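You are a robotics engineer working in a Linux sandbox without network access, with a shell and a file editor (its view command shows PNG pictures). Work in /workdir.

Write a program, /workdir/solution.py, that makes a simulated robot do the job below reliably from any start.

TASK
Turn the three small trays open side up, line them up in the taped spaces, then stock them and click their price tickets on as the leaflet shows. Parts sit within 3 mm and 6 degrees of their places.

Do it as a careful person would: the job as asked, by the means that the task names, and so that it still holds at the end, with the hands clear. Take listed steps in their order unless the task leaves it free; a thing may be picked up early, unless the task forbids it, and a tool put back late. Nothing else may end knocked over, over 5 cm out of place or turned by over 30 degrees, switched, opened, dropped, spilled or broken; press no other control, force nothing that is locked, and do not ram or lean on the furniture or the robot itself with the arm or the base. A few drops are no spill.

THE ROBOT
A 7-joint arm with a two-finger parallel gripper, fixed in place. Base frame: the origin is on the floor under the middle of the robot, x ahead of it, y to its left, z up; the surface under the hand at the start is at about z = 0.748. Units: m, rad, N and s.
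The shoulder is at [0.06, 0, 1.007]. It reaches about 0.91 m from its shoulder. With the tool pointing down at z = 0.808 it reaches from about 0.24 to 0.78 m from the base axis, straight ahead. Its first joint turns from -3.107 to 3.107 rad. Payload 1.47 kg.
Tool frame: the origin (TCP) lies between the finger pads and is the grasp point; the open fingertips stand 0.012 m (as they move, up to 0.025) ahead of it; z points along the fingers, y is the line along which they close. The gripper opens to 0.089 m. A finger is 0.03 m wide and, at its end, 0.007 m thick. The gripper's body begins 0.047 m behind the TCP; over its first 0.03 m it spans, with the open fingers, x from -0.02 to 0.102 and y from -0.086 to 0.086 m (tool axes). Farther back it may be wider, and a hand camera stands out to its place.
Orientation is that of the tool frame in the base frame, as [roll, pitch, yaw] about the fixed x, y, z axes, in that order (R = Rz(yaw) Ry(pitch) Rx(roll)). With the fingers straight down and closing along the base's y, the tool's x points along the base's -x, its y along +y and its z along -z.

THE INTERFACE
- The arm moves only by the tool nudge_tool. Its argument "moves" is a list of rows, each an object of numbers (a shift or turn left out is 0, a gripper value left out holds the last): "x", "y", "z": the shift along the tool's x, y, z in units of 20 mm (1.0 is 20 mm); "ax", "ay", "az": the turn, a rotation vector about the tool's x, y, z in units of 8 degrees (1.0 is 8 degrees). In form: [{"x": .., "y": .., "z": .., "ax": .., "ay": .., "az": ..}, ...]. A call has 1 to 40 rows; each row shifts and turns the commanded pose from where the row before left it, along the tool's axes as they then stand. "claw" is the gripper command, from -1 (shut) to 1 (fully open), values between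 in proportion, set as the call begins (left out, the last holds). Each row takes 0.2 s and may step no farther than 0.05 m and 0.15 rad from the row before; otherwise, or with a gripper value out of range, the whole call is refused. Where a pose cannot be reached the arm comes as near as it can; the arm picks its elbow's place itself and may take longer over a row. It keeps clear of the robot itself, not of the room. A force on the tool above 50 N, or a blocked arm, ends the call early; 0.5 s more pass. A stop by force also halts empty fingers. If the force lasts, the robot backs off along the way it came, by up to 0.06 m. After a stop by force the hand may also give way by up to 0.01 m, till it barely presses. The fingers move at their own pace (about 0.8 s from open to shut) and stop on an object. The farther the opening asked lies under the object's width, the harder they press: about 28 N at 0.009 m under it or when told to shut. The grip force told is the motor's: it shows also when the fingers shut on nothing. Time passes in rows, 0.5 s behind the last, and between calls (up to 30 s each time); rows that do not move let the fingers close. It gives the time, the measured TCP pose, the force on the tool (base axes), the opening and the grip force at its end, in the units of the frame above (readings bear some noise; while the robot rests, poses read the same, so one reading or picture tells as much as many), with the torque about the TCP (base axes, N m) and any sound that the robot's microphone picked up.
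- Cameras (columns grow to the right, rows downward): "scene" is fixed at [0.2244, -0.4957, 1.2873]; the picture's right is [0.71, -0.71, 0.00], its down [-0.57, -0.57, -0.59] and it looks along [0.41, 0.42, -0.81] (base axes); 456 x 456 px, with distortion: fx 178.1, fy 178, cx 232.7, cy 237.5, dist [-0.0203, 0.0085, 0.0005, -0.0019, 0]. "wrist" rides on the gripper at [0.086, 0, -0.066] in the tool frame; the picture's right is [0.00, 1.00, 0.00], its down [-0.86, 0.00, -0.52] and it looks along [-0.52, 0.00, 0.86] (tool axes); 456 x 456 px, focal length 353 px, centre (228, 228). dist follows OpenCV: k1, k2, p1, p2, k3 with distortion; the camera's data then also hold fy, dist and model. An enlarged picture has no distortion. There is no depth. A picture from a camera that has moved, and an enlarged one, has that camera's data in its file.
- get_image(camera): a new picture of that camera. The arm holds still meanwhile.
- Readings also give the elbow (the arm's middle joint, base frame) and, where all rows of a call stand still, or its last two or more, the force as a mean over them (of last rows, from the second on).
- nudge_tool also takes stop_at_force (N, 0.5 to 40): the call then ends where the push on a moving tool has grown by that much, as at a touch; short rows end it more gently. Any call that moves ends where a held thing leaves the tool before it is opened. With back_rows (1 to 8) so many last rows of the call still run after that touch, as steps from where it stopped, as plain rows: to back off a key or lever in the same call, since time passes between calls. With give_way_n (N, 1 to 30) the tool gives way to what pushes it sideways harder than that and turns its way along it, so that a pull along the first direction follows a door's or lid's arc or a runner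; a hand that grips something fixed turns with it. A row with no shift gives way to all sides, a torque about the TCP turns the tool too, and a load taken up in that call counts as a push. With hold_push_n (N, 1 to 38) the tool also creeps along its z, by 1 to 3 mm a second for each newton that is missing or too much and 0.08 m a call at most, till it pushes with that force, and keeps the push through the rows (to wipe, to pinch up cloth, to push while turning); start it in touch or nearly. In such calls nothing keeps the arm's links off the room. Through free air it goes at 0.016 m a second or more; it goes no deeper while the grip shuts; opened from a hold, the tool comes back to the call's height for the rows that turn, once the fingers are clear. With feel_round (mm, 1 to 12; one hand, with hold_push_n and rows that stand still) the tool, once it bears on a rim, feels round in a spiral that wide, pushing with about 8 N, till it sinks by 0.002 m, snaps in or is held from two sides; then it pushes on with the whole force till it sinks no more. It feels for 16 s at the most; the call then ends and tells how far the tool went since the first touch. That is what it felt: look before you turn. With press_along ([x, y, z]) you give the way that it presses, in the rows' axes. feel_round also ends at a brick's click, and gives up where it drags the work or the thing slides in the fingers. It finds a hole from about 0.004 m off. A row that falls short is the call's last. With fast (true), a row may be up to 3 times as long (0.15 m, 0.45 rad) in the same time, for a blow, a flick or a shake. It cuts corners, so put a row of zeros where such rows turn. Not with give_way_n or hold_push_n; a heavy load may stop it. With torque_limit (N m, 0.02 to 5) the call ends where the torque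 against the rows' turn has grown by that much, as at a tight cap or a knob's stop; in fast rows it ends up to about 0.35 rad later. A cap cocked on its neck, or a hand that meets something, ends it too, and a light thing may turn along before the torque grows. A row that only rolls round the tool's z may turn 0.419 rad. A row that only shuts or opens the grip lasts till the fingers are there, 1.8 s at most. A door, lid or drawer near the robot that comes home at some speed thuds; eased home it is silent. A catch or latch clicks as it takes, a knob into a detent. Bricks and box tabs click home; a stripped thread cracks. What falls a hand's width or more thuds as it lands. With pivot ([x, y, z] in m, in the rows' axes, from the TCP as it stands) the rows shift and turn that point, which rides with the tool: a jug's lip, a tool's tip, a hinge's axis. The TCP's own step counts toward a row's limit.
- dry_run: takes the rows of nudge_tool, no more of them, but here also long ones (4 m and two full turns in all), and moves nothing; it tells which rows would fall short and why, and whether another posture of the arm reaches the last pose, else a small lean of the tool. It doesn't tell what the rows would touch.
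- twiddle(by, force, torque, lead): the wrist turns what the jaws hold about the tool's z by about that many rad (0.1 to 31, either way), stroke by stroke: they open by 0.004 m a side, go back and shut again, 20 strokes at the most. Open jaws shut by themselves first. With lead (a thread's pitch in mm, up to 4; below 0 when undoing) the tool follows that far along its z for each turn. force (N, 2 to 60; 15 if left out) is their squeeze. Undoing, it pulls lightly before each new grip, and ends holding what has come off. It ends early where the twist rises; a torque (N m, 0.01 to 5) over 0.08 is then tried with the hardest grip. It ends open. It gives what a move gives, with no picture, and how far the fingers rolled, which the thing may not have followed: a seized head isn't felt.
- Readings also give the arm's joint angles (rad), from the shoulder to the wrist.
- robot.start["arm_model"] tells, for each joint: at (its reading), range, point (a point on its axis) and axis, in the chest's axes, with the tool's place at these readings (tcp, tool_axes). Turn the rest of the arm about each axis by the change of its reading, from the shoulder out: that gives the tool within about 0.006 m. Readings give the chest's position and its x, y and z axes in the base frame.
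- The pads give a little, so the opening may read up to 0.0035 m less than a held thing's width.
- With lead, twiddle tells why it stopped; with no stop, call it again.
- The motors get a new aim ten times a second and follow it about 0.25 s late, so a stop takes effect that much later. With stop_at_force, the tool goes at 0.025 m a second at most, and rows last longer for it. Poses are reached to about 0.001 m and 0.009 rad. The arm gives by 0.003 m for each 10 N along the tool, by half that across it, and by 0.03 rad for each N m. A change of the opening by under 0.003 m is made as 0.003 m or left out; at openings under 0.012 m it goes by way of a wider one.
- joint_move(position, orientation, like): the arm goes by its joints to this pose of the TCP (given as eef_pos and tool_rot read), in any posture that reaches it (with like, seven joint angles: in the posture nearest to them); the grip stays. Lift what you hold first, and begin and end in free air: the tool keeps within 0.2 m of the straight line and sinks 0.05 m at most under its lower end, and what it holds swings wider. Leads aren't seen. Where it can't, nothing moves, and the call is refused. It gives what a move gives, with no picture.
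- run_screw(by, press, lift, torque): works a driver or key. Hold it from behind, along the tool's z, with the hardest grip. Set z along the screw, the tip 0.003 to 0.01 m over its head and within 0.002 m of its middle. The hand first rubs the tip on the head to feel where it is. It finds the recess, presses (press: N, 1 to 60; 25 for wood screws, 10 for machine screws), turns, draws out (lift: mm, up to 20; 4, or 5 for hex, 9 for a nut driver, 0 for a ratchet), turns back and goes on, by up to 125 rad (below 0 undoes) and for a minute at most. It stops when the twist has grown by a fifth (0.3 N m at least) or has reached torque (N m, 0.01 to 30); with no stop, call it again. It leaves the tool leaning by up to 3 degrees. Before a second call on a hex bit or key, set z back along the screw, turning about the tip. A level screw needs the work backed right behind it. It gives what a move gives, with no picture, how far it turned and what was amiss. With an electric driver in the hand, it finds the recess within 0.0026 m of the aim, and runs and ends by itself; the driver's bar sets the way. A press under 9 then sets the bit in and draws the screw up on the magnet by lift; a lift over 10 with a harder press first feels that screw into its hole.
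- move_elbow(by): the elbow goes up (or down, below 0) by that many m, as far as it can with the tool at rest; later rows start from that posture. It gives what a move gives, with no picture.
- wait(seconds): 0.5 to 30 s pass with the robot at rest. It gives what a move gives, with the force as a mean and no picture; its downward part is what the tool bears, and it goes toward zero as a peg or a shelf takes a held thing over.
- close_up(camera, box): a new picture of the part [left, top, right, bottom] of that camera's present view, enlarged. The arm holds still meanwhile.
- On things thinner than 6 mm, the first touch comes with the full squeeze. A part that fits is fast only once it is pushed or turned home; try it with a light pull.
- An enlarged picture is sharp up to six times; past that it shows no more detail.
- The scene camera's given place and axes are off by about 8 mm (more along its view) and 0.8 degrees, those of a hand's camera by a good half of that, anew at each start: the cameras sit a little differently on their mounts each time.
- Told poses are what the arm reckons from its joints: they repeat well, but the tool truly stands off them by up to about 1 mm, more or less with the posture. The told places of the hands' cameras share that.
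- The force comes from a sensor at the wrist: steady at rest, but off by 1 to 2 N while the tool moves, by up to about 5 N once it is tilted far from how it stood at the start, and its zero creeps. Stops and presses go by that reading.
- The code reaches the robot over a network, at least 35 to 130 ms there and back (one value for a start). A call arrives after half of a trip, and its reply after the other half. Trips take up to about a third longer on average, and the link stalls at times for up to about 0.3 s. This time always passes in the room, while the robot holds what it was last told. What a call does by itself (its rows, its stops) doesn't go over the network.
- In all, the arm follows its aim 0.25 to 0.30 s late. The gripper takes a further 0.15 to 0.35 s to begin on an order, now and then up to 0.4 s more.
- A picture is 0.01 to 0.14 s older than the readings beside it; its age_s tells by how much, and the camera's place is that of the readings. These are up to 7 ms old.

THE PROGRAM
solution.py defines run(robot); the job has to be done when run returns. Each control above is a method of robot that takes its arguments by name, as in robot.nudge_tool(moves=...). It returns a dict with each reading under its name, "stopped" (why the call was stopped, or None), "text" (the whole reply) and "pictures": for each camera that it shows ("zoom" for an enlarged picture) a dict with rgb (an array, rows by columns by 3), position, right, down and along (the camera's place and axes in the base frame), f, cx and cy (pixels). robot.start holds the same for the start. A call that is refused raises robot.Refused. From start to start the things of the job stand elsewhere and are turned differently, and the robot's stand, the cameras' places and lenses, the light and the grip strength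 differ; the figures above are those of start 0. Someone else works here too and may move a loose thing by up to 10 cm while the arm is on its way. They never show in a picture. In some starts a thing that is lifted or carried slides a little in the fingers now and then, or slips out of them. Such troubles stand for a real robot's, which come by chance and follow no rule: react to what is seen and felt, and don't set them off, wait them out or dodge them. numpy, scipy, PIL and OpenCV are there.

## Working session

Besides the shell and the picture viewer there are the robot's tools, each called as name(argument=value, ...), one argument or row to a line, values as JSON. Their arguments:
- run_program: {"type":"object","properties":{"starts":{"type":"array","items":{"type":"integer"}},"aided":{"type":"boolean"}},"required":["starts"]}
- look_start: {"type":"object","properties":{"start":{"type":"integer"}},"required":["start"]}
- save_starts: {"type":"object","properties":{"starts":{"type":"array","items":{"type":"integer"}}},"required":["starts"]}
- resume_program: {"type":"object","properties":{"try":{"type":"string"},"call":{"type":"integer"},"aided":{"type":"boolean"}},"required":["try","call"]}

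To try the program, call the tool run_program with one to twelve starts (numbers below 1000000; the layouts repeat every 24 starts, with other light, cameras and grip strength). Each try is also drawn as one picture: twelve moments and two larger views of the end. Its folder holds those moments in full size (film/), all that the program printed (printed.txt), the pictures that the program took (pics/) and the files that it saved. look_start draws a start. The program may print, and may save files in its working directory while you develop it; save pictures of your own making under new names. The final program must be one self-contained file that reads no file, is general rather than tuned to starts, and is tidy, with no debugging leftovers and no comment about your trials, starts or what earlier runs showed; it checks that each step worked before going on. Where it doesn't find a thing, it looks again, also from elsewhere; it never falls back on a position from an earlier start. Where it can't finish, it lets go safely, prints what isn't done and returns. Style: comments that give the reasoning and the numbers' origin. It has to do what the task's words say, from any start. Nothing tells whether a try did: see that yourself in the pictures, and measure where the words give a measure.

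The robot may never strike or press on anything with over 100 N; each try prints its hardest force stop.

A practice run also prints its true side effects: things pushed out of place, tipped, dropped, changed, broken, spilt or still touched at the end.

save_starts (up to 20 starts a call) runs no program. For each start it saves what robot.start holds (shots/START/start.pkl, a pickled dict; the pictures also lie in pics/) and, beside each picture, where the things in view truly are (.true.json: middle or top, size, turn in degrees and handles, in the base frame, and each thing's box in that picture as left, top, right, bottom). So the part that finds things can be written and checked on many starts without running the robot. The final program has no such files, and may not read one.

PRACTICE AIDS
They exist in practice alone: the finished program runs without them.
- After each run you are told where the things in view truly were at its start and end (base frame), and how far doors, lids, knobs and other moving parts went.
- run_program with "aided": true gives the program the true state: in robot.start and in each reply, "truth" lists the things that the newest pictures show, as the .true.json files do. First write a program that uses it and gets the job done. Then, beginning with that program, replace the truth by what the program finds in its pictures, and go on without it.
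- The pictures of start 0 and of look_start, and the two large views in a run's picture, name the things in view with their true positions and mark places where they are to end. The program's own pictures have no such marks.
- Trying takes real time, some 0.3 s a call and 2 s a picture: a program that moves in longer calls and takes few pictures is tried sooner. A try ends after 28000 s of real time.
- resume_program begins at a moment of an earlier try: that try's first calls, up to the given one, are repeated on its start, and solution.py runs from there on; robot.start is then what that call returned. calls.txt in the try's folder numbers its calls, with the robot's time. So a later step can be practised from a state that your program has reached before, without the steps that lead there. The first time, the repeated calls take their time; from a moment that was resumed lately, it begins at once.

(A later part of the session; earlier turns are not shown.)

```bash
cd /workdir && cat src/d_scene.py
```

```text
# --------------------------------------------------------------------------------- the scene

def viewpoint(target, toward, distance, side):
    """The tool's pose with the camera at `distance` from the target, in the direction `toward`,
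    and standing out from the hand toward `side`."""
    up = unit(side - toward * (side @ toward))
    z = np.sin(CAMERA_TILT) * up - np.cos(CAMERA_TILT) * toward
    T = tool_pose(target + distance * toward, np.cross(up, toward), z)
    return T @ pose(-CAMERA)


def leaned(direction, azimuth, angle):
    return turn(np.cross(Z, heading(azimuth)) * angle) @ direction


def over(point, frame, middle, half):
    """Whether a point is over a rectangle that has its middle on the frame's x axis."""
    return (np.abs(apply(inverse(frame), point)[:2] - (middle, 0)) < half).all()


# The usual ways to rest, each with the turn about the frame's z that tells it from the others.
RESTS = {"carton": [("up", 0)], "ticket": [("up", 0), ("lying", 0), ("lying", np.pi)]}


class Scene:
    """What is known of the bench, and how the hand gets about over it and looks at it."""

    def __init__(self, arm):
        self.arm, self.things = arm, []
        self.gain, self.mount = np.ones(3), np.zeros(6)
        self.plate = self.plate_body = self.leaflet = None
        self.clicked = set()        # the colours of the tickets that have held against a pull
        self.surveyed = False       # things that turn up after that may have fallen anyhow
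        self.taken = None           # what has been picked up and not put down
        self.strays = []            # the colours and places that the last picture left unexplained
        self.failures, self.rng = 0, np.random.default_rng(0)
        # Until the plate is found, the hand keeps over everything that may stand on the bench.
        self.ground = Solid.of(((0.2, -1, 0), (1.2, 1, PLATE_TOP + 0.08)))
        self.walls = Solid.of(((0.66, -1, 0), (1.2, 1, PLATE_TOP + 0.27)))
        self.column = Solid.of(((-0.07, -0.07, -0.4), (0.07, 0.07, 0.07))).moved(pose(arm.model.shoulder))

    # What stands where

    def solids(self, *but):
        return sum((thing.solid for thing in self.things if thing not in but), Solid())

    def obstacles(self, *but):
        return self.ground + self.walls + self.column + self.solids(*but)

    def stock(self):
        """The room that the trays' cartons take up, or will."""
        a, b, _ = TRAY_RIM
        return sum((Solid.of(((-a, -b, 0), (a, b, TRAY_FLOOR + CARTON[tray.colour][2]))).moved(tray.frame)
                    for tray in self.all("tray")), Solid())

    def all(self, kind, colour=None):
        return [thing for thing in self.things
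                if thing.kind == kind and colour in (None, thing.colour)]

    def loose(self, *but):
        return [thing for thing in self.things if thing.kind != "tray" and thing not in but]

    def missing(self, colour):
        """The kinds of which not all of that colour are known."""
        return [kind for kind in NUMBER if len(self.all(kind, colour)) < NUMBER[kind]]

    def renew(self, old, new):
        self.things = [thing for thing in self.things + [new] if thing not in (old, None)]
        return new

    def space(self, colour):
        return self.plate @ pose(Y * SPACES[colour] * SPACE_PITCH)

    def outward(self, point):
        """The azimuth of a point as seen from the shoulder."""
        x, y, _ = point - self.arm.model.shoulder
        return np.arctan2(y, x)

    def tray_at(self, point):
        return next((tray for tray in self.all("tray") if over(point, tray.frame, 0, TRAY_RIM[:2])), None)

    def floor(self, point):
        """The height of what a thing at this point rests on; None where nothing can rest."""
        if self.tray_at(point) and self.tray_at(point).state == "up":
            return self.plate[2, 3] + TRAY_FLOOR
        if over(point, self.plate, PLATE_MIDDLE, PLATE_HALF):
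            return self.plate[2, 3]
        on_bench = over(point, self.plate, np.mean(BENCH_X), (np.ptp(BENCH_X) / 2, BENCH_Y))
        on_leaflet = self.leaflet is not None and over(point, self.leaflet, 0.2, (0.195, LEAFLET_HALF))
        return self.plate[2, 3] - PLATE_THICK if on_bench and not on_leaflet else None

    # Getting about

    def whim(self):
        """Added to the costs of choices, so that what has just failed is tried in another way."""
        return 0.5 * self.failures * self.rng.random()

    def clearance(self, postures, body, obstacles):
        """The least gap to the obstacles that the arm, with `body` in its tool frame, leaves."""
        model = self.arm.model
        return min(body.moved(model.forward(postures)[0]).spacing(obstacles),
                   model.links(postures).spacing(self.ground + self.walls + self.solids()))

    def routes(self, start, goal, body, *but, straight=False):
        """Clear ways from one posture to another, each a list of postures with the joints moving
        evenly in between. Where the direct way isn't clear, the arm is first drawn in and up, and
        at last also swung away from the wall. The `straight` ways keep the TCP over the line between the ends, and so over the bench."""
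        model, obstacles = self.arm.model, self.obstacles(*but)
        margin = min(0.012, self.clearance([start, goal], body, obstacles) - 0.001)

        def clear(stops):
            return all(self.clearance(np.linspace(a, b, 3 + int(np.abs(b - a).max() / 0.04)),
                                      body, obstacles) > margin for a, b in zip([start] + stops, stops))

        def drawn_in(q, part, swing):
            return q + part * np.array([-swing * q[0], -0.55 - q[1], -q[2], 1.9 - q[3], 0, 0, 0])

        for rise in (0, 0.03, 0.07, 0.12) if straight else ():
            even = np.linspace(start, goal, 3 + int(np.abs(goal - start).max() / 0.35))
            poses = model.forward(even)[0]
            poses[:, :3, 3] = np.linspace(poses[0, :3, 3], poses[-1, :3, 3], len(even)) + rise * Z
            postures, arrived = model.solve(poses[1:-1], even[1:-1])
            if arrived.all() and all(map(model.in_reach, poses[1:-1])) and clear([*postures, goal]):
                yield [*postures, goal]
        for swing, (first, last) in product((0, 0.7), sorted(product((0, 0.12, 0.3, 0.6, 1), repeat=2), key=sum)):
            stops = [drawn_in(q, part, swing) for q, part in ((start, first), (goal, last)) if part] + [goal]
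            if clear(stops):
                yield stops

    def travel(self, T, posture, load=None):
        """Takes the tool, and a load in its frame, to a pose. No joint turns by more than 1.2 rad
        in one call, so that the robot has no reason to choose another way than the checked one.
        A load goes straight, and in steps of 60 mm, which are slow: should it slip, it isn't flung
        off the bench."""
        arm = self.arm
        body = hand(max(arm.opening, round(arm.gap, 3))) + (load or Solid())
        stops = next(self.routes(arm.posture, posture, body, straight=bool(load)), None)
        if stops is None:
            raise Trouble("no clear way there")
        postures = []
        for a, b in zip([arm.posture] + stops, stops):
            length = apart(*arm.model.forward([a, b])[0]) if load else 0
            postures += list(np.linspace(a, b, 2 + int(max(np.abs(b - a).max() / 1.2, length / 0.06)))[1:])
        for stop, q in zip([*arm.model.forward(postures)[0][:-1], T], postures):
            arm.swing(stop, q)

    def postures_along(self, path, near=None):
        """Postures along a path of tool poses; None if the arm can't follow it. They are sought
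        from either end: close to the robot, the path's end may need the elbow swung aside."""
        model, obstacles = self.arm.model, self.ground + self.walls + self.solids()
        for way in (1, -1):
            for start in model.postures(path[::way][0], self.arm.posture if near is None else near):
                postures = model.follow(start, path[::way])
                if postures is not None and model.links(postures).spacing(obstacles) > 0.005:
                    return postures[::way]
        return None

    def posture_for(self, path, body, obstacles, margin):
        """The same, if `body` (in the tool frame) also keeps a margin to the obstacles."""
        if all(map(self.arm.model.in_reach, path)) and body.moved(path).spacing(obstacles) > margin:
            return self.postures_along(path)
        return None

    def back_off(self):
        """After trouble: sets down what the hand may hold, opens a little, and rises."""
        arm = self.arm
        for _ in range(3):
            try:
                arm.call(arm.robot.wait, seconds=0.5)
                if arm.holding:
                    height = arm.aim[2, 3] - PLATE_TOP + PLATE_THICK
                    low, bench = (shifted(arm.aim, -Z * max(0, height - left)) for left in (0.2, 0))
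                    arm.slide(low, pressing=True)
                    arm.slide(bench, step=0.003, stop_at_force=4, pressing=True)
                    arm.grip(min(OPEN, arm.gap + 0.008))
                back = arm.aim @ pose(-0.02 * Z)
                arm.slide(back, shifted(back @ pose(-0.02 * Z), 0.06 * Z), step=0.01, pressing=True)
                return
            except Trouble as trouble:
                print(f"While backing off: {trouble}.")

    # Looking

    def snap(self):
        """A picture from where the hand is."""
        screen = fingers(round(self.arm.gap, 3)).moved(self.arm.tool)
        return View(self.arm.picture(), screen, self.gain, self.mount)

    def go_look(self, target, distance, toward=Z, side=None):
        """Takes the camera to see the target from a direction, or as nearly so as the arm can.
        The sides lie 10 degrees off the plate's edges: pixel rows along an edge make it step.
        With the elbow bent by over 2.55 rad the hand would come too near the arm itself."""
        arm, outward = self.arm, self.outward(target)
        sides = np.arange(10, 360, 40) * DEG if side is None else side + np.array([0, 20, -20]) * DEG
        present = np.arctan2(arm.tool[1, 0], arm.tool[0, 0])
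        trials = []
        for lean, azimuth, farther in product(range(-40, 41, 10), sides, (0, 0.06)):
            cost = (abs(lean) / 10 + farther * 20 + 0.15 * abs(wrap(azimuth - present))
                    + 0.3 * abs(wrap(azimuth - (outward if side is None else side))) + self.whim())
            trials.append((cost, lean * DEG, distance + farther, heading(azimuth)))
        trials.sort(key=lambda trial: trial[0])
        obstacles = self.obstacles()
        for steeper, (_, lean, *rest) in product((0, 1, 10), trials):
            T = viewpoint(target, leaned(unit(toward + steeper * Z), outward, lean), *rest)
            postures = self.posture_for([T], hand(OPEN), obstacles, 0.02)
            if (postures is not None and postures[0, 3] < 2.55
                    and next(self.routes(arm.posture, postures[0], hand(OPEN)), None)):
                arm.grip(OPEN)
                return self.travel(T, postures[0])
        raise Trouble("no place to look from")

    def view(self, target, distance, toward=Z):
        self.go_look(target, distance, toward)
        return self.snap()

    def look(self, target, distance, toward=Z):
        self.notice(self.view(target, distance, toward))

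    def in_plain_sight(self, point, view):
        """What stands in a tray shows well only from above that tray."""
        tray = self.tray_at(point)
        return not tray or np.linalg.norm((view.eye - tray.place)[:2]) < 0.08

    def notice(self, view):
        """Brings the cartons and tickets up to date with a picture. Those that it shows well are
        fitted anew. One that no longer fits is kept only if its colour is still there and nothing
        explains that better: a lamp's sheen can hide half of a carton."""
        doubtful = []
        for thing in self.loose():
            others = self.obstacles(thing)
            if self.in_plain_sight(thing.place, view) and cover(thing, view, others)[0] > 0.75:
                fit = refine(thing, [view], others, reaches=(0.004, 0.0015, 0.001))
                coloured = cover(fit, view, others)[1]
                sure = fit.quality > 0.85 and coloured > 0.3
                self.renew(thing, fit if sure else None)
                if not sure and coloured > (0.3 if fit.quality > 0.6 else 0.7):
                    doubtful.append(fit if fit.quality > 0.6 else replace(thing, quality=0.6))
        self.strays = []
        for colour in SPACES:
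            self.discover(view, colour)
        for thing in doubtful:
            rivals = [other for other in self.loose()
                      if other.colour == thing.colour and other.solid.spacing(thing.solid) < -0.003]
            if all(other.quality < thing.quality for other in rivals):
                self.things = [other for other in self.things if other not in rivals] + [thing]

    def discover(self, view, colour):
        """Adds the things behind the patches of a colour that no known thing explains."""
        pixel = view.pixel(view.on_level(view.centre, PLATE_TOP))
        unknown = np.ones(view.clear.shape, np.uint8)
        for thing in self.all("carton", colour) + self.all("ticket", colour):
            if cover(thing, view, Solid())[1] > 0.3:
                unknown &= 1 - view.draw(thing.parts())
        for _ in range(10):
            # Opening by 12 mm drops the tape, and the fringes left round known things.
            evidence = view.patches[colour] * unknown
            left = cv2.morphologyEx(np.uint8(evidence * view.clear > 0.5), cv2.MORPH_OPEN, disc(0.006 / pixel))
            count, labels, stats, middles = cv2.connectedComponentsWithStats(left)
            i = 1 + stats[1:, 4].argmax() if count > 1 else 0
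            if not i or stats[i, 4] * pixel ** 2 < 0.0009:      # a tray's sticker is 6 cm2
                return
            patch, others = np.uint8(labels == i), self.solids()
            middle = view.on_level(middles[i], PLATE_TOP + 0.02)
            level = self.floor(middle)
            if level is not None and self.in_plain_sight(middle, view):
                reach = max(0.025, stats[i, 2:4].max() * pixel / 2 - 0.02)
                thing = identify(colour, view.on_level(middles[i], level + 0.02) - 0.02 * Z, reach,
                                 [view], evidence * cv2.dilate(patch, disc(0.020 / pixel)), others)
                # A carton that the picture cuts off may pass for a ticket.
                cut = (patch > cv2.erode(view.clear, disc(3), borderValue=0)).any()
                if (thing and (view.draw(thing.parts()) & patch).any() and cover(thing, view, others)[0] > 0.7
                        and thing.solid.spacing(others) > -0.006 and not (cut and thing.kind == "ticket")):
                    self.things.append(replace(thing, new=self.surveyed))
                    patch = view.draw(thing.parts())
                else:
                    self.strays.append((colour, middle))
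            unknown &= 1 - patch

    def examine(self, colour, place, guess=None, reach=0.028):
        """Looks at a place from above and from the sides, and makes out the thing of that colour
        within `reach` and how it lies. It is first taken to be the `guess`, resting as usual."""
        yaw = yaw_of(guess.frame if guess else self.plate)
        views = [self.view(place, 0.28)]
        views += [self.view(place, 0.28, leaned(Z, yaw + side, 28 * DEG)) for side in (0, np.pi)]
        others, fits = self.obstacles(guess), []
        if guess and guess.state != "askew":
            fits = [refine(replace(guess, state=state, frame=guess.frame @ spun(Z * half)), views, others)
                    for state, half in RESTS[guess.kind]]
        elif guess:
            fits = [refine(guess, views, others, level=False)]
        best = max(fits, key=lambda fit: fit.quality, default=None)
        LOG('examine', colour, guess and guess.kind, [round(f.quality, 2) for f in fits], apply(inverse(self.plate), place) * 1e3)
        if not best or best.quality < 0.85:
            views += [self.view(place, 0.28, leaned(Z, yaw + side * np.pi / 2, 28 * DEG)) for side in (1, -1)]
            self.renew(guess, None)
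            fits = [refine(fit, views, others, level=fit.state != "askew") for fit in fits]
            fits += self.tumbled(colour, place, reach, views)
            best = max(fits, key=lambda fit: fit.quality - 0.1 * (fit.state == "askew"), default=None)
        self.renew(guess, None)
        KEEP(self, views, colour, place, guess)
        if not best or best.quality < 0.6:
            return None
        if best.kind == "carton":
            if best.state == "askew":
                views += [self.view(apply(best.body, best.middle), 0.28, unit(Z + 0.6 * end * best.body[:3, 0]))
                          for end in (1, -1)]
            quarters = quarter_turns(best, views, others)
            if quarters:
                rolled = best.body @ about(best.middle, X * quarters * np.pi / 2)
                best = refine(replace(best, state="askew", frame=rolled), views, others, level=False)
        best = self.at_rest(best, views, others)
        if best.kind == "ticket" and best.state == "up" and label_side(best, views) < 0:
            best = replace(best, frame=best.frame @ spun(Z * np.pi))
        LOG('examined', str(best), best.state, best.quality, apply(inverse(self.plate), best.place) * 1e3, 'z', best.body[:3, 2], 'x', best.body[:3, 0])
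        SHOW(self, views, [best], 'exam')
        return self.renew(None, replace(best, new=False))

    def make_sure(self, things):
        """Examines those that one picture from above doesn't settle."""
        for thing in things:
            if thing.new or thing.quality < 0.8:
                self.examine(thing.colour, thing.place, thing)

    def tumbled(self, colour, place, reach, views):
        """Fits, in any pose, of the things of that colour that aren't known to be elsewhere."""
        known = sum((thing.solid for thing in self.loose() if thing.colour == colour), Solid())
        others, fits = self.obstacles(), []
        middle = thickest(views, place, reach, colour, known, others)
        lines = [fan(view, middle, colour, known, others) for view in views]
        found = [pair for kind in self.missing(colour) or NUMBER for pair in
                 tumble(Thing(kind, colour, "askew", pose(middle), among=known), lines, others, self.rng)[:5]]
        for score, thing in found:
            if score > max(0.4, max(found, key=lambda pair: pair[0])[0] - 0.1):
                fits.append(refine(thing, views, others, level=False))
        LOG('tumbled', [(t.kind[0], round(float(s), 2)) for s, t in found], [round(f.quality, 2) for f in fits])
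        return [fit for fit in fits if fit.solid.spacing(others) > -0.008]

    def at_rest(self, thing, views, others):
        """A thing that was fitted as askew, in its usual state if it is in one."""
        for state, half in RESTS[thing.kind] if thing.state == "askew" else ():
            frame = thing.body @ spun(Z * half) @ inverse(LAID if state == "lying" else np.eye(4))
            level = self.floor(frame[:3, 3])
            if frame[2, 2] > np.cos(10 * DEG) and level is not None and abs(frame[2, 3] - level) < 0.006:
                fit = refine(replace(thing, state=state, frame=flat(*frame[:2, 3], level, yaw_of(frame))), views, others)
                if fit.quality > thing.quality - 0.12:
                    return fit
        return thing

    def survey(self):
        """Looks over the strip behind the plate from end to end, and beside the plate's ends."""
        start = np.sign(apply(inverse(self.plate), self.arm.tool[:3, 3])[1]) or 1
        for y in start * np.linspace(0.5, -0.5, 6):
            self.look(apply(self.plate, (0.20 - 0.06 * (abs(y) > 0.4), y, 0)), 0.42)
        self.surveyed = True

    def search(self, colour, found, start):
        """Looks over the whole bench, beginning near `start`, till a thing of that colour is
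        `found`; the second time at a slant, which moves a lamp's sheen. On cartons of its own
        colour a thing doesn't show from above, so their tray is examined from the sides."""
        places = [apply(self.plate, (x, k * SPACE_PITCH, 0)) for x in (0, 0.19, 0.36) for k in range(-2, 3)]
        places.sort(key=lambda place: np.linalg.norm((place - start)[:2]))
        tried = []
        for toward, place in product((Z, leaned(Z, 1.0, -10 * DEG)), places):
            if found():
                break
            self.look(place, 0.42, toward)
            tray = self.tray_at(place)
            if not found() and tray and any(self.tray_at(carton.place) is tray for carton in self.all("carton", colour)):
                self.examine(colour, place + 0.04 * Z, reach=0.13)
            for stray in [stray for shade, stray in self.strays if shade == colour]:
                if not found() and all(np.linalg.norm(stray - other) > 0.02 for other in tried):
                    tried.append(stray)
                    self.examine(colour, stray)
        return found()

    def get_bearings(self):
        """Finds the plate, the camera's mount, the leaflet and the trays."""
        arm, shots = self.arm, []

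        def shoot(target, distance, side, lean=0):
            self.go_look(target, distance, leaned(Z, side * DEG, lean * DEG), side * DEG)
            shots.append((arm.picture(), arm.tool))

        def views():
            return [View(picture, fingers(OPEN).moved(tool), self.gain, self.mount) for picture, tool in shots]

        for x in (0.53, 0.42, 0.60):
            for y, side in ((0.25, 12), (0, -8), (-0.25, -12)):
                shoot(np.array([x, y, PLATE_TOP]), 0.53, side)
            self.gain = white_balance([picture for picture, _ in shots])
            score, plate = find_plate(views())
            if score > 0.6:     # a plate scores 0.9 to 1.4
                break
        else:
            raise Trouble("the plate isn't to be seen")
        overviews = len(shots)
        self.furnish(plate)
        self.walls += Solid.of(((-0.2, -0.6, 0), (0.3, 0.6, 0.08)),
                               ((0.24, -0.6, 0), (0.5, 0.6, 0.27))).moved(plate)
        # Views with the camera on all sides of the hand tell its mount from the plate's place.
        for distance in (0.30, 0.36):
            for y, side, lean in ((-0.119, -110, -10), (-0.119, -20, 31), (0, 35, 10),
                                  (0.119, 20, 31), (0.119, 110, -10)):
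                shoot(apply(plate, (0.02, y, 0)), distance, side, lean)
            self.plate, self.mount, miss = calibrate(views(), plate, shots[0][1])
            if miss < 0.4:      # a good fit misses by 0.2 px
                break
        else:
            raise Trouble("the tape can't be made out")
        for x in (0.26, 0.34):
            for y in (0.2, -0.2):
                shoot(apply(self.plate, (x, y, 0)), 0.42, 8, -8)
            self.leaflet = find_leaflet(views(), self.plate)
            if self.leaflet is not None:
                break
        self.furnish(self.plate)
        for colour in SPACES:
            middle = self.space(colour)[:3, 3]
            near = sorted(views()[:overviews], key=lambda view: np.linalg.norm(view.eye - middle))
            tray = find_tray(near[:2], middle, 0.1)
            self.things.append(replace(tray or Thing("tray", colour, "down", self.space(colour)),
                                       colour=colour))

    def furnish(self, plate):
        """Sets up the fixed obstacles: bench, plate and studs; wall and leaflet."""
        (a, b), low = PLATE_HALF, -PLATE_THICK
        spans = [((BENCH_X[0], -1, low - 0.1), (1, 1, low)),
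                 ((PLATE_MIDDLE - a, -b, low), (PLATE_MIDDLE + a, b, 0))]
        spans += [((STUD_X - 0.003, k * SPACE_PITCH + y - 0.003, 0),
                   (STUD_X + 0.003, k * SPACE_PITCH + y + 0.003, STUD_HEIGHT))
                  for k in SPACES.values() for y in (-0.025, 0.025)]
        self.ground, self.plate_body = Solid.of(*spans).moved(plate), Solid.of(spans[1]).moved(plate)
        self.walls = Solid.of(((-0.4, BENCH_Y, low), (1, 1, 1))).moved(plate)
        if self.leaflet is not None:    # all that lies behind its face, with 3 mm to spare
            half = LEAFLET_HALF + 0.003
            sheet = Solid.of(((-0.003, -half, 0), (0.2, half, LEAFLET_LENGTH)))
            self.walls += sheet.moved(self.leaflet @ spun(Y * LEAFLET_LEAN))
```

```bash
cd /workdir && cat src/e_plan.py src/g_cartons.py
```

```text
# ------------------------------------------------------------------------ taking and putting

LIFT = 0.085        # takes a thing from the bench 10 mm over the trays' handles
# The opening asked lies so far under a thing's width. That presses a soft carton with 15 N; the
# full 28 N would dent it.
SQUEEZE = 0.0065
DOWNWARD = -0.3     # a tool that points less down than this has the wrist on the bench


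@dataclass(eq=False)
class Grip:
    """A way to take a thing, with the tool's pose in its body's frame."""
    cost: float
    width: float
    tool: np.ndarray


@dataclass(eq=False)
class Goal:
    """Where a thing is to rest, and its body's frame as the fingers let go."""
    cost: float
    thing: Thing
    body: np.ndarray


@dataclass(eq=False)
class Reach:
    """One end of a move: the hand's way down, its opening, and what the tightness there costs."""
    path: np.ndarray
    opening: float
    cost: float
    postures: np.ndarray = None


@dataclass(eq=False)
class Move:
    cost: float
    thing: Thing
    grip: Grip
    goal: Goal
    take: Reach
    put: Reach


def pinch(cost, width, tip, y, z):
    """The grips, with the camera on either side, that have the fingertips' middle at `tip`."""
    return [Grip(cost, width, tool_pose(tip - z * fingertip(width), side * y, z)) for side in (1, -1)]


def way_down(T, load, others):
    """From above to a tool pose, in the plane of the pads; at a slant if the load lies under an
    overhang there. None if it can't get out."""
    for slant in (0, 20 * DEG, -20 * DEG):
        up = turn(T[:3, 1] * slant) @ unit(Z - T[2, 1] * T[:3, 1])
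        path = between(shifted(T, LIFT * up), T, 6)
        if load.moved(path).spacing(others, 0) > load.moved(T).spacing(others, 0) - 0.003:
            return path
    return None


def reach_for(scene, thing, body, T, width, *but):
    """The way down to a tool pose at a thing whose body's frame is `body`, with the opening that
    leaves the most room; None if there is no room. Gaps under 6 mm cost, but not those to the
    ground, whose height is known to a millimetre."""
    if T[2, 2] > DOWNWARD or not scene.arm.model.in_reach(T):
        return None
    others, own = scene.walls + scene.column + scene.solids(thing, *but), thing.shape.moved(body)
    shut = hand(width).moved(T)
    if shut.spacing(scene.ground) < 0.0005 or PALM.moved(T).spacing(scene.stock()) < 0.003:
        return None
    path, most, rooms = way_down(T, own.moved(inverse(T)), others), shut.spacing(others, 0.006), []
    if path is None or most <= 0:
        return None
    for side in (0.012, 0.0065, 0.004, 0.0018):
        opening = round(min(width + 2 * side, OPEN), 4)
        swept = hand(opening).moved(path)
        if swept.spacing(scene.ground) > 0.0005:
            rooms.append((min(most, swept.spacing(others + own, 0.006)), opening))
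            if rooms[-1][0] == most:
                break
    room, opening = max(rooms, default=(0, 0))
    return Reach(path, opening, (0.006 - room) / 0.002) if room > 0.0005 else None


def with_postures(scene, reach, near):
    postures = scene.postures_along(reach.path, near)
    if postures is None:
        return None
    return replace(reach, postures=postures, cost=reach.cost + scene.arm.model.strain(postures[-1], near))


def taking(scene, thing, grip, *but):
    """The hand's way to a grip, with the arm's postures, or None."""
    take = reach_for(scene, thing, thing.body, thing.body @ grip.tool, grip.width, *but)
    return with_postures(scene, take, scene.arm.posture) if take else None


def can_take(scene, grips, *but):
    """Tells of a goal whether the thing could be taken from there by one of the grips."""
    return lambda goal: any(taking(scene, goal.thing, grip, *but) for grip in grips)


def load_of(thing, grip):
    return thing.shape.moved(inverse(grip.tool))


def plan_move(scene, thing, grips, goals, wanted=lambda goal: True):
    """The cheapest move of a thing by one of the grips to one of the goals, or None. A goal has to
    be `wanted` too, which is asked last because it may take long."""
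    grips, goals = (sorted([replace(choice, cost=choice.cost + scene.whim()) for choice in choices],
                           key=lambda choice: choice.cost) for choices in (grips, goals))
    best, others = None, scene.walls + scene.solids(thing)
    ups = np.reshape([goal.body[2, :3] for goal in goals], (-1, 3))

    @lru_cache(maxsize=None)
    def allowed(goal):
        return thing.shape.moved(goal.body).spacing(others, 0) > -0.004 and wanted(goal)

    for grip in [grip for grip in grips if (ups @ grip.tool[:3, 2] < DOWNWARD).any()]:
        if best and grip.cost + goals[0].cost >= best.cost:
            break
        take = taking(scene, thing, grip)
        for goal in goals if take else []:
            cost = grip.cost + take.cost + goal.cost
            if best and cost >= best.cost:
                break
            put = reach_for(scene, thing, goal.body, goal.body @ grip.tool, grip.width)
            if not put or best and cost + put.cost >= best.cost or not allowed(goal):
                continue
            put = with_postures(scene, put, take.postures[0])
            if not put or best and cost + put.cost >= best.cost:
                continue
            body = hand(grip.width) + load_of(thing, grip)
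            if next(scene.routes(take.postures[0], put.postures[0], body, thing, straight=True), None):
                best = Move(cost + put.cost, thing, grip, goal, take, put)
    return best


def free_goals(scene, thing, state, lie=np.eye(4)):
    """Goals on the bench behind the plate and beside its ends; `lie` is the frame of a thing that
    is to be askew, on such a spot. The cheapest have much room round them, and are near the thing,
    far from the bench's edges and ends, and 0.55 m from the shoulder, where the hand can lean any way."""
    spots = [(x, y) for x in (0.17, 0.205) for y in np.arange(-0.52, 0.53, 0.04)]
    spots += [(x, y) for x in np.arange(-0.11, 0.14, 0.04) for y in (-0.51, 0.51)]
    others, patch = scene.walls + scene.solids(thing), Solid.of(((-0.04, -0.04, 0), (0.04, 0.04, 0.05)))
    goals = []
    for x, y in spots:
        spot = scene.plate @ pose((x, y, -PLATE_THICK))
        room, place = patch.moved(spot).spacing(others, 0.04), spot[:3, 3]
        if room > 0.015:
            radius = np.linalg.norm((place - scene.arm.model.shoulder)[:2])
            cost = (30 * (0.04 - room) + 3 * apart(spot, thing.frame) + 8 * abs(radius - 0.55)
                    + 15 * max(0, 0.15 - x + BENCH_X[0]) + 15 * max(0, 0.15 + abs(y) - BENCH_Y))
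            for degrees in range(0, 360, 30):
                resting = replace(thing, state=state, frame=spot @ spun(Z * degrees * DEG) @ lie,
                                  new="askew" in (state, thing.state))
                goals.append(Goal(cost, resting, resting.body))
    return goals


def holds(arm, width):
    """Whether the fingers are shut on something that wide. The pads give by up to 3.5 mm."""
    return arm.holding and width - 0.0045 < arm.gap < width + 0.003


def take(scene, move):
    """Shuts the fingers on the thing. A last picture on the way shows whether it is still there;
    being at a slant, that picture is true to 3 mm only."""
    arm, thing, path = scene.arm, move.thing, move.take.path
    scene.travel(path[0], move.take.postures[0])
    arm.grip(move.take.opening)
    thing.new = True
    view, others = scene.snap(), scene.obstacles(thing)
    fit = refine(thing, [view], others, reaches=(0.003, 0.0015, 0.001))
    share, coloured = cover(fit, view, others)
    LOG('hover', fit.quality, share, coloured, (inverse(thing.frame) @ fit.frame)[:2, 3] * 1e3, wrap(yaw_of(fit.frame) - yaw_of(thing.frame)) / DEG); SHOW(scene, view, [fit], 'hover')
    if share > 0.3 and (fit.quality < 0.45 or coloured < 0.25 or not near(fit.frame, thing.frame, 0.004, 5)):
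        scene.notice(view)
        raise Trouble(f"the {thing} isn't where it was")
    arm.slide(path[1])
    if arm.slide(path[-1], step=0.004, stop_at_force=5) and apart(arm.tool, path[-1]) > 0.003:
        raise Trouble(f"the fingers met something at the {thing}")
    arm.grip(move.grip.width - SQUEEZE if move.grip.width > 0.02 else 0)
    DBG(scene, 'shut')
    if not holds(arm, move.grip.width):
        raise Trouble(f"the fingers missed the {thing}")
    scene.renew(thing, None)
    scene.taken = thing


def bring(scene, move):
    """Lifts the held thing and carries it over its place."""
    arm = scene.arm
    arm.slide(move.take.path[-2], step=0.005)
    arm.slide(move.take.path[0], step=0.015)
    DBG(scene, 'lifted')
    if holds(arm, move.grip.width):
        scene.travel(move.put.path[0], move.put.postures[0], load_of(move.thing, move.grip))
    if not holds(arm, move.grip.width):
        raise Trouble(f"the {move.thing} has slipped")


def let_go(scene, move):
    arm = scene.arm
    DBG(scene, 'put')
    arm.grip(move.put.opening)
    scene.renew(None, move.goal.thing)
    scene.taken = None
    arm.slide(move.put.path[-2], step=0.006)
    arm.slide(move.put.path[0], step=0.02)


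def put(scene, move):
    """Sets the held thing down. It is let go 0.5 mm over its place: pressing it on would push it
    aside, as the arm gives askew."""
    arm, path = scene.arm, shifted(move.put.path, 0.0005 * Z)
    arm.slide(path[1])
    if arm.slide(path[-2], step=0.005, stop_at_force=5) or (
            arm.slide(path[-1], step=0.002, stop_at_force=3) and apart(arm.tool, path[-1]) > 0.012):
        raise Trouble(f"the {move.thing} " + ("met something" if arm.holding else "has slipped"))
    let_go(scene, move)


def carry(scene, move, finish=put):
    """Makes a move. If it fails with the thing still in the hand, that goes back where it was.
    For a small correction the thing is raised by just 2 mm."""
    arm, start, end = scene.arm, move.take.path[-1], move.put.path[-1]
    LOG('MOVE', move.thing.kind, move.thing.colour, move.thing.state, '->', move.goal.thing.state, 'cost', move.cost, 'grip', move.grip.cost, 'tilt', np.arccos(-move.take.path[-1][2, 2]) / DEG, np.arccos(-move.put.path[-1][2, 2]) / DEG, 'open', move.take.opening * 1e3, move.put.opening * 1e3, 'rooms', move.take.cost, move.put.cost, 'from', apply(inverse(scene.plate), move.thing.place) * 1e3, 'to', apply(inverse(scene.plate), move.goal.thing.place) * 1e3)
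    take(scene, move)
    if finish is put and apart(start, end) < 0.012 and np.linalg.norm(twist(start, end)) < 15 * DEG:
        arm.slide(shifted(start, 0.002 * Z), shifted(end, 0.002 * Z), shifted(end, 0.0005 * Z), step=0.002)
        return let_go(scene, move)
    try:
        bring(scene, move)
        finish(scene, move)
        scene.failures = 0
    except Trouble:
        if holds(arm, move.grip.width):
            arm.slide(shifted(arm.tool, Z * max(0.005, move.put.path[0][2, 3] - arm.tool[2, 3])), step=0.01)
            scene.travel(move.take.path[0], move.take.postures[0], load_of(move.thing, move.grip))
            put(scene, replace(move, goal=Goal(0, move.thing, move.thing.body), put=move.take))
        raise



# --------------------------------------------------------------------------------- the cartons

SLOTS = (0, 1, -1)


def carton_grips(carton, tilts=range(-60, 61, 12), alongs=(0, 0.02, -0.02), quarters=0):
    """Across the carton from above (once it is rolled by so many quarter turns), 20 mm deep, or
    6.5 mm deep, with the thin fingertips alone, where it is tight. The hand may tilt along it."""
    _, width, height = np.array(CARTON[carton.colour])[[0, 2, 1] if quarters % 2 else [0, 1, 2]]
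    rolled, grips = turn(X * quarters * np.pi / 2), []
    for tilt, along, deep in product(tilts, alongs, (True, False)):
        z = turn(Y * tilt * DEG) @ -Z
        depth = 0.020 if deep else 0.008 * -z[2] - 0.007 * abs(z[0]) - 0.0015     # the rib stays out
        tip = np.array([along, 0, (height - depth) / 2]) + z * depth / 2 / max(-z[2], 0.5)
        if depth > 0:
            grips += pinch(abs(tilt) / 24 + 100 * abs(along) + 4 * (not deep), width,
                           carton.middle + rolled @ tip, rolled @ Y, rolled @ z)
    return grips


def slot(scene, colour, number):
    """A carton's place in its tray: halfway between where the tray is and where it should be."""
    tray, space = scene.all("tray", colour)[0], scene.space(colour)
    return between(facing(tray.frame, space), space, 3)[1] @ pose((0, number * CARTON_PITCH, TRAY_FLOOR))


def slot_goals(carton, frame, asides=(0,)):
    """The place, either way round. Set down a little aside, a carton needs a second move."""
    frames = [(2.5 * bool(aside), frame @ flat(0, aside, 0, yaw)) for aside in asides for yaw in (0, np.pi)]
    return [Goal(cost, replace(carton, frame=frame), frame) for cost, frame in frames]


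def carton_at(scene, colour, frame):
    """The carton of that colour that is nearer to this place than to the next, or None."""
    return next((carton for carton in scene.all("carton", colour)
                 if near(carton.frame, frame, CARTON_PITCH / 2 - 0.002, 45)), None)


def fetch_carton(scene, colour, frame):
    """Brings the loose carton that is easiest to take. If none can be brought in one move, one is
    first set down where it can be taken from straight above."""
    def loose():
        placed = [carton_at(scene, colour, slot(scene, colour, number)) for number in SLOTS]
        return [carton for carton in scene.all("carton", colour) if carton not in placed]

    def move_of(carton):
        grips = carton_grips(carton)
        return (plan_move(scene, carton, grips, slot_goals(carton, frame, (0, 0.004, -0.004)))
                or plan_move(scene, carton, grips, free_goals(scene, carton, "up")))

    def effort(carton):
        move = move_of(carton)
        return move.cost + 10 * (scene.tray_at(move.goal.thing.place) is None) if move else 100 + scene.whim()

    if not scene.search(colour, loose, scene.arm.tool[:3, 3]):
        raise Trouble(f"a {colour} carton isn't to be found")
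    place = min(loose(), key=effort).place
    scene.look(place, 0.30)
    scene.make_sure([carton for carton in loose() if apart(carton.frame, pose(place)) < 0.04])
    carton = min(loose(), key=lambda carton: apart(carton.frame, pose(place)), default=None)
    if not carton or apart(carton.frame, pose(place)) > 0.04:
        scene.look(place, 0.45)
    elif carton.state == "up":
        move = move_of(carton)
        carry(scene, move) if move else free_up(scene, carton)


def stock_tray(scene, colour, allowed=0.0015):
    """Fills the middle place first, and puts a carton right before the next one stands beside it.
    A carton has to be within 3 mm and 6 degrees; the aim is half of that, at first."""
    for tries in range(16):
        clear_up(scene)
        line_up_tray(scene, colour, allowed + 0.0001)
        tray = scene.all("tray", colour)[0]
        scene.make_sure([thing for thing in scene.loose() if scene.tray_at(thing.place) is tray])
        if any(thing.state == "askew" for thing in scene.loose()):
            continue
        frames = [slot(scene, colour, number) for number in SLOTS]
        places = [(frame, carton_at(scene, colour, frame)) for frame in frames]
        LOG('stock', colour, [((inverse(frame) @ carton.frame)[:2, 3] * 1e3, round(float(off_by(frame, carton.frame)[1] / DEG), 1), round(carton.quality, 2)) for frame, carton in places if carton])
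        wrong = [(frame, carton) for frame, carton in places
                 if not (carton and near(carton.frame, frame, allowed if tries < 8 else 0.0022, 3))]
        if not wrong:
            return
        frame, carton = min(wrong, key=lambda place: place[1] is None)
        filled = Thing("carton", colour, "up", frame).solid
        if any(thing.solid.spacing(filled) < 0.002 for thing in scene.loose(carton)):
            make_room(scene, filled, 0.002, carton)
        elif carton:
            move = plan_move(scene, carton, carton_grips(carton), slot_goals(carton, frame))
            carry(scene, move) if move else free_up(scene, carton)
        else:
            fetch_carton(scene, colour, frame)
    raise Trouble(f"the {colour} cartons don't come to their places")
```

```bash
cd /workdir && cat src/h_tickets.py src/i_mishaps.py src/z_run.py
```

```text
# --------------------------------------------------------------------------------- the tickets

# A lying ticket is taken by its ends and stood up on the bench, then taken by the faces of its
# card and pressed on the studs. Its label is on the +x side of its body.
SKIM = 0.0015       # how near a fingertip's corner comes to the bench
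FINGER_HALF = 0.015


def pressing_grips():
    """By the card's faces, with the fingertips on the foot: they can't slip under the push."""
    return pinch(0, CARD, Z * (FOOT_HEIGHT + 0.0008), X, -Z)


def raising_grips():
    """By the ends, from a slant, so that the hand leans the other way once the ticket stands. One
    corner of the fingertips skims the bench before, the other one after."""
    grips = []
    for tilt in (60, 52, 44, 36, 28):
        turned = turn(-Y * (np.pi / 2 + LYING - tilt * DEG))
        z, edge = turned @ -Z, turned @ X * FINGER_HALF
        height = SKIM + edge[2]
        lying_up = LAID[2, :3]
        x = (SKIM - LAID[2, 3] - lying_up @ (edge + height * Z)) / lying_up[0]
        grips += pinch(abs(tilt - 50) / 16, TICKET_LENGTH, np.array([x, 0, height]), Y, z)
    return grips


def ticket_grips(ticket):
    """Grips for moving a ticket as it is: by its ends, or else across its card or its foot."""
    grips = []
    for tilt in np.arange(-60, 61, 15) * DEG:
        cost, corner = abs(tilt) * 2, FINGER_HALF * abs(np.sin(tilt))
        z, edge = turn(Y * tilt) @ -Z, turn(Y * tilt) @ X
        if ticket.state == "up":
            for higher in (0, 0.028):       # the higher ones are for tight places
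                grips += pinch(cost + 1 + 100 * higher, TICKET_LENGTH, Z * (SKIM + corner + higher), Y, z)
                for y in (0, 0.02, -0.02):
                    tip = np.array([0, y, max(FOOT_HEIGHT + SKIM + corner, higher + 0.010)])
                    grips += pinch(cost + 50 * abs(y) + 100 * higher, CARD, tip, X, turn(X * tilt) @ -Z)
            continue
        for shift in (0, 0.008, 0.016, 0.024):
            # Unshifted, the fingertips' lower corner goes under the foot.
            tip = np.array([shift - 0.017 - 0.012 * np.sign(tilt) * edge[0], 0, SKIM + corner])
            grips += pinch(cost + 100 * shift, TICKET_LENGTH, apply(inverse(LAID), tip), Y, z @ LAID[:3, :3])
        for y, over in product((0, 0.02, -0.02), (SKIM, 2 * SKIM)):
            tip = np.array([-CARD / 2 - over - corner, y, FOOT_HEIGHT / 2])
            grips += pinch(cost + 1000 * over + 50 * abs(y), FOOT_HEIGHT, tip, Z, turn(Z * tilt) @ X)
    return grips


def standing_goals(scene, ticket):
    """On a free spot. It may be let go leaning: it falls back on its foot from up to 30 degrees."""
    edge = X * FOOT_WIDTH / 2
    return [Goal(goal.cost + lean / 10, goal.thing, goal.body @ about(edge, Y * lean * DEG))
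            for goal in free_goals(scene, ticket, "up") for lean in (0, 7, 14)]


def studs(scene, colour):
    """The frame of a ticket that is clicked on, with its label to the shopper."""
    return scene.space(colour) @ flat(STUD_X, 0, 0, np.pi)


def see_ticket(scene, colour):
    """Finds a ticket and examines it, which tells how it lies or which way it faces."""
    def known():
        return max(scene.all("ticket", colour), key=lambda ticket: ticket.quality, default=None)

    if not scene.search(colour, known, scene.arm.tool[:3, 3]):
        raise Trouble(f"the {colour} ticket isn't to be found")
    place = known().place
    scene.look(place, 0.28)
    ticket = known() and scene.examine(colour, known().place, known())
    if not ticket or ticket.kind != "ticket":
        scene.look(place, 0.45)
        raise Trouble(f"the {colour} ticket isn't where it was")
    scene.things = [thing for thing in scene.things if thing not in scene.all("ticket", colour)] + [ticket]
    return ticket


def stand_ticket(scene, ticket):
    """Stands a ticket where it can be taken by its faces. If one move can't do that, it is first
    laid where and how the hand can stand it up."""
    can_press, can_raise = (can_take(scene, grips, ticket) for grips in (pressing_grips(), raising_grips()))
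    if ticket.state == "up":
        move = plan_move(scene, ticket, ticket_grips(ticket), free_goals(scene, ticket, "up"), can_press)
    else:
        move = (plan_move(scene, ticket, raising_grips(), standing_goals(scene, ticket), can_press)
                or plan_move(scene, ticket, ticket_grips(ticket), free_goals(scene, ticket, "lying"), can_raise))
    carry(scene, move) if move else free_up(scene, ticket)


def push_on(arm, seat, free):
    """Pushes the held ticket down, 4 N harder with each step, until it snaps (at about 22 N). The
    aim yields to side forces, so the studs' chamfers lead it. Gives whether it is on the studs:
    there it sinks to 1.2 mm over its seat, while on top of them it stays at 7 mm."""
    for _ in range(20):
        push, entered = arm.force - free, (arm.tool - seat)[2, 3] < 0.0035
        LOG('press', (arm.tool - seat)[:3, 3] * 1e3, arm.force, arm.heard)
        if push[2] > (33 if entered else 10):
            break
        last = arm.heard == "snap"
        arm.slide(shifted(arm.aim, push * (1.2e-4, 1.2e-4, 0) - 0.0015 * Z), pressing=True)
        if last:
            break
    return entered


def feel_seat(arm, seat):
    """The tool's pose with the held ticket on its studs, allowing for how far that has slid down
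    in the fingers. Set down 8 mm aside, the ticket touches the studs' tops 7 mm over its seat."""
    aside = seat @ pose(0.008 * X)
    arm.slide(shifted(aside, 0.025 * Z))
    if not arm.slide(shifted(aside, 0.002 * Z), step=0.002, stop_at_force=3) or not arm.holding:
        raise Trouble("the ticket hasn't touched its studs")
    LOG('feel', (arm.tool - seat)[:3, 3] * 1e3, arm.force)
    seat = shifted(seat, Z * ((arm.tool - seat)[2, 3] - 0.007))
    arm.slide(shifted(aside, 0.025 * Z), shifted(seat, 0.045 * Z))
    return seat


def click(scene, move):
    """Presses the held ticket on its studs, and tries it with a pull of 4 to 8 N (it comes off at
    17 N). Its place in the hand is less sure along the card than across."""
    arm = scene.arm
    seat = feel_seat(arm, move.put.path[-1])
    for along, across in ((0, 0), (2, 0), (-2, 0), (0, 2), (0, -2), (4, 0), (-4, 0)):
        above = shifted(seat @ pose((along / 1000, across / 1000, 0)), (STUD_HEIGHT + 0.003) * Z)
        if arm.slide(above, step=0.005, stop_at_force=6):
            raise Trouble(f"the {move.thing} has slid in the fingers")
        free = arm.force
        arm.slide(shifted(above, -0.005 * Z), step=0.002, stop_at_force=8)
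        if push_on(arm, seat, free):
            break
        arm.slide(shifted(arm.tool, 0.004 * Z), pressing=True)
    else:
        raise Trouble(f"the {move.thing} doesn't find its studs")
    seated = arm.tool
    arm.slide(seated, shifted(seated, 0.003 * Z), step=0.005, pressing=True)
    LOG('pull', (seated - seat)[:3, 3] * 1e3, (arm.tool - seated)[:3, 3] * 1e3, arm.force, arm.heard)
    if (arm.tool - seated)[2, 3] > 0.001:
        raise Trouble(f"the {move.thing} hasn't clicked on")
    arm.slide(seated)
    let_go(scene, move)
    scene.clicked.add(move.thing.colour)


def fit_ticket(scene, colour):
    seat = studs(scene, colour)
    for _ in range(10):
        clear_up(scene)
        ticket = see_ticket(scene, colour)
        if ticket.state == "askew":
            continue
        if (colour in scene.clicked and ticket.state == "up" and near(ticket.frame, seat, 0.003, 3)
                and ticket.frame[:3, 0] @ seat[:3, 0] > 0):
            return
        scene.clicked.discard(colour)
        seated = replace(ticket, state="up", frame=seat)
        if any(thing.solid.spacing(seated.solid) < 0.02 for thing in scene.loose(ticket)):
            make_room(scene, seated.solid, 0.02, ticket)
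            continue
        move = ticket.state == "up" and plan_move(scene, ticket, pressing_grips(), [Goal(0, seated, seat)])
        if move:
            carry(scene, move, click)
        else:
            stand_ticket(scene, ticket)
    raise Trouble(f"the {colour} ticket doesn't come on its studs")




# ------------------------------------------- things that are out of reach, in the way or askew

def any_grips(thing):
    """Grips from all sides, for a thing that lies anyhow."""
    if thing.kind == "carton":
        return [grip for quarters in range(4)
                for grip in carton_grips(thing, range(-90, 91, 15), (0, 0.03, -0.03), quarters)]
    grips = [replace(grip, tool=spun(Z * half) @ grip.tool)
             for grip in ticket_grips(replace(thing, state="lying")) for half in (0, np.pi)]
    for angle, depth in product(np.arange(0, 360, 20) * DEG, (0.010, 0.003)):
        cost, across, along = 200 * (0.010 - depth), turn(Y * angle) @ Z, turn(X * angle) @ Z
        for height in (0.005, 0.025, 0.042):
            grips += pinch(cost, TICKET_LENGTH, Z * height + depth * across, Y, across)
        for y in (0, 0.025, -0.025):
            for width, height in ((CARD, 0.038), (FOOT_WIDTH, FOOT_HEIGHT / 2)):
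                grips += pinch(cost, width, np.array([0, y, height]) + depth * along, X, along)
    return grips


def set_aside(scene, thing, wanted=lambda goal: True):
    """A move that takes a thing to a free spot as it is, or None. One that is askew is let go
    just over the bench, and falls as it will."""
    if thing.state != "askew":
        grips = carton_grips(thing) if thing.kind == "carton" else ticket_grips(thing)
        move = plan_move(scene, thing, grips, free_goals(scene, thing, thing.state), wanted)
        if move:
            return move
    middle, goals = apply(thing.body, thing.middle), []
    middle[2] = np.vstack(thing.parts())[:, 2].min()
    for over in (0.001, 0.008, 0.016):
        goals += [replace(goal, cost=goal.cost + 200 * over)
                  for goal in free_goals(scene, thing, "askew", shifted(thing.body, over * Z - middle))]
    return plan_move(scene, thing, any_grips(thing), goals, wanted)


def make_room(scene, solid, gap, *but):
    """Sets the nearest loose thing that is within `gap` of a solid down on a free spot."""
    for thing in sorted(scene.loose(*but), key=lambda thing: thing.solid.spacing(solid, gap)):
        if thing.solid.spacing(solid, gap) < gap:
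            move = set_aside(scene, thing, lambda goal: goal.thing.solid.spacing(solid, 1) > gap + 0.02)
            if move:
                return carry(scene, move)
    raise Trouble("there is no room for the hand")


def press_and_slide(arm, start, end, force):
    """Presses the fingertips on what is at `start`, and takes it along by their friction."""
    arm.slide(shifted(start, 0.015 * Z))
    if arm.slide(shifted(start, 0.003 * Z), step=0.003, stop_at_force=5):
        raise Trouble("the fingers met something too early")
    depth, free = 0.0, arm.force[2]
    for _ in range(4):      # the arm gives by 0.3 mm for each newton
        depth += min(0.003, 0.0003 * (1.6 * force - arm.force[2] + free))
        arm.slide(shifted(start, -depth * Z), step=0.003)
        LOG('pressed', depth * 1e3, (arm.tool - start)[:3, 3] * 1e3, arm.force)
        if arm.force[2] - free > force:
            break
    else:
        raise Trouble("the fingers found nothing to press on")
    arm.slide(shifted(end, -depth * Z), step=0.012)
    LOG('dragged', (arm.tool - end)[:3, 3] * 1e3, arm.force)
    arm.slide(shifted(end, 0.07 * Z))


def drag(scene, thing):
    """Slides a thing to where it is nearer or has more room. Gives whether there was a way."""
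    arm, gap, others = scene.arm, 0.014, scene.walls + scene.solids(thing)
    if thing.state == "askew":
        return False
    raised = others + scene.plate_body if thing.place[2] < scene.plate[2, 3] - 0.005 else others

    def awkward(solid):
        radius = np.linalg.norm((solid.frames[0, :3, 3] - arm.model.shoulder)[:2])
        return 30 * max(0, abs(radius - 0.5) - 0.2) + 60 * (0.025 - solid.spacing(raised, 0.025))

    # The fingers press on a carton's top, on a lying ticket's card, or on a standing one's foot.
    if thing.kind == "carton":
        spots = [(x, y, CARTON[thing.colour][2]) for x in (0, 0.03, -0.03) for y in (0, 0.010, -0.010)]
    else:
        spots = [(-CARD / 2, y, z) for y in (0, 0.02, -0.02) for z in (0.028, 0.040)] * (thing.state == "lying")
    trials, outward = [], scene.outward(thing.place)
    for azimuth, length in product(np.arange(0, 360, 30) * DEG, (0.03, 0.05, 0.08)):
        way = length * heading(yaw_of(thing.frame) + azimuth)
        swept = thing.solid.moved([pose(part * way) for part in (0.25, 0.5, 0.75, 1)])
        gain = awkward(thing.solid) - awkward(thing.solid.moved(pose(way))) - 5 * length
        level = all(scene.floor(point + way) == scene.floor(thing.place) for point in np.vstack(thing.parts()))
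        if gain > 0.2 and level and swept.spacing(raised) > min(0.004, thing.solid.spacing(raised)):
            for spot, lean in product(spots, (0, 15, 30, 40, 50)):
                # A carton that is pulled across tips, unless the fingers press on its rear side.
                across = np.sin(azimuth) * (thing.kind == "carton")
                cost = lean / 60 + 15 * np.hypot(*spot[:2]) + abs(across) + 60 * across * spot[1] - gain
                trials.append((cost + scene.whim(), apply(thing.body, spot), way, lean * DEG))
    for _, spot, way, lean in sorted(trials, key=lambda trial: trial[0]):
        z = leaned(-Z, outward, -lean)
        lower = np.cross(heading(outward + np.pi / 2), z) * FINGER_HALF * (lean > 0)    # their lower edge
        start = tool_pose(spot - lower - z * fingertip(gap), -heading(outward + np.pi / 2), z)
        end = shifted(start, way)
        path = [shifted(start, 0.07 * Z), start, shifted(start, way / 2), end, shifted(end, 0.07 * Z)]
        postures = scene.posture_for(path, hand(gap), scene.obstacles(thing), 0.002)
        if postures is not None and hand(gap).moved(start).spacing(thing.solid) > -0.002:
            LOG('DRAG', str(thing), 'way', way * 1e3, 'lean', lean / DEG, 'spot', apply(inverse(thing.body), spot) * 1e3)
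            scene.travel(path[0], postures[0])
            arm.grip(gap)
            scene.renew(thing, replace(thing, frame=shifted(thing.frame, way), new=True))
            press_and_slide(arm, start, end, 3)
            scene.look(thing.place + way, 0.35)
            return True
    return False


def free_up(scene, thing):
    """For a thing that can't be moved as wanted: gets it, or else a neighbour, out of the way."""
    if not drag(scene, thing):
        make_room(scene, thing.solid, 0.04, thing)


def right_up(scene, thing):
    """Stands a thing that is askew on a free spot. If the hand can't turn it so far, a ticket is
    laid down, and a carton stood on its end, from where it can be taken by any two sides."""
    grips = any_grips(thing)
    move = plan_move(scene, thing, grips, free_goals(scene, thing, "up"))
    if not move and thing.kind == "ticket":
        move = plan_move(scene, thing, grips, free_goals(scene, thing, "lying"))
    elif not move:
        ends = [pose(Z * CARTON[thing.colour][0] / 2, turn(Y * side * np.pi / 2)) @ pose(-thing.middle)
                for side in (1, -1)]
        goals = [goal for lie in ends for goal in free_goals(scene, thing, "askew", lie)]
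        can_lay = can_take(scene, carton_grips(thing, (-45, 45), (0.03, -0.03)), thing)
        move = plan_move(scene, thing, grips, goals, can_lay)
    move = move or set_aside(scene, thing)
    carry(scene, move) if move else free_up(scene, thing)


def clear_up(scene):
    """Finds what has slipped, and rights all that lies askew, from the top down."""
    lost, scene.taken = scene.taken, None
    if lost:
        scene.search(lost.colour, lambda: lost.kind not in scene.missing(lost.colour), scene.arm.tool[:3, 3])
    for _ in range(6):
        scene.make_sure([thing for thing in scene.loose() if thing.new])
        askew = [thing for thing in scene.loose() if thing.state == "askew"]
        if not askew:
            return
        right_up(scene, max(askew, key=lambda thing: apply(thing.body, thing.middle)[2]))
    raise Trouble("something stays askew")
# ------------------------------------------------------------------------------------- the job

TRIES = 10


def steps(scene):
    """The job's steps in their order: what each is to do, and the function that does it. The outer
    trays make room first, and the middle one is turned first."""
    listed = [("find the plate", scene.get_bearings), ("look over the bench", scene.survey)]
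    for words, step, colours in (
            ("slide the tray for the {} cartons to where it is turned", stage_tray, ("green", "blue", "yellow")),
            ("turn the tray for the {} cartons", turn_tray, ("yellow", "green", "blue")),
            ("line up the tray for the {} cartons", line_up_tray, SPACES),
            ("stock the {} cartons", stock_tray, SPACES),
            ("click the {} ticket on", fit_ticket, SPACES),
            ("check the {} cartons and their tray", partial(stock_tray, allowed=0.0022), SPACES)):
        listed += [(words.format(colour), partial(step, scene, colour)) for colour in colours]
    return listed


def attempt(scene, words, step):
    for _ in range(TRIES):
        try:
            LOG('STEP', words)
            step()
            scene.failures = 0
            return True
        except Trouble as trouble:
            print(f"Trying to {words}: {trouble}.")
            scene.failures += 1
            scene.back_off()
    return False


def run(robot):
    scene = Scene(Arm(robot))
    left = steps(scene)
    while left and attempt(scene, *left[0]):
        left.pop(0)
    print("Not done: " + "; ".join(words for words, _ in left) + "." if left else "All done.")
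```

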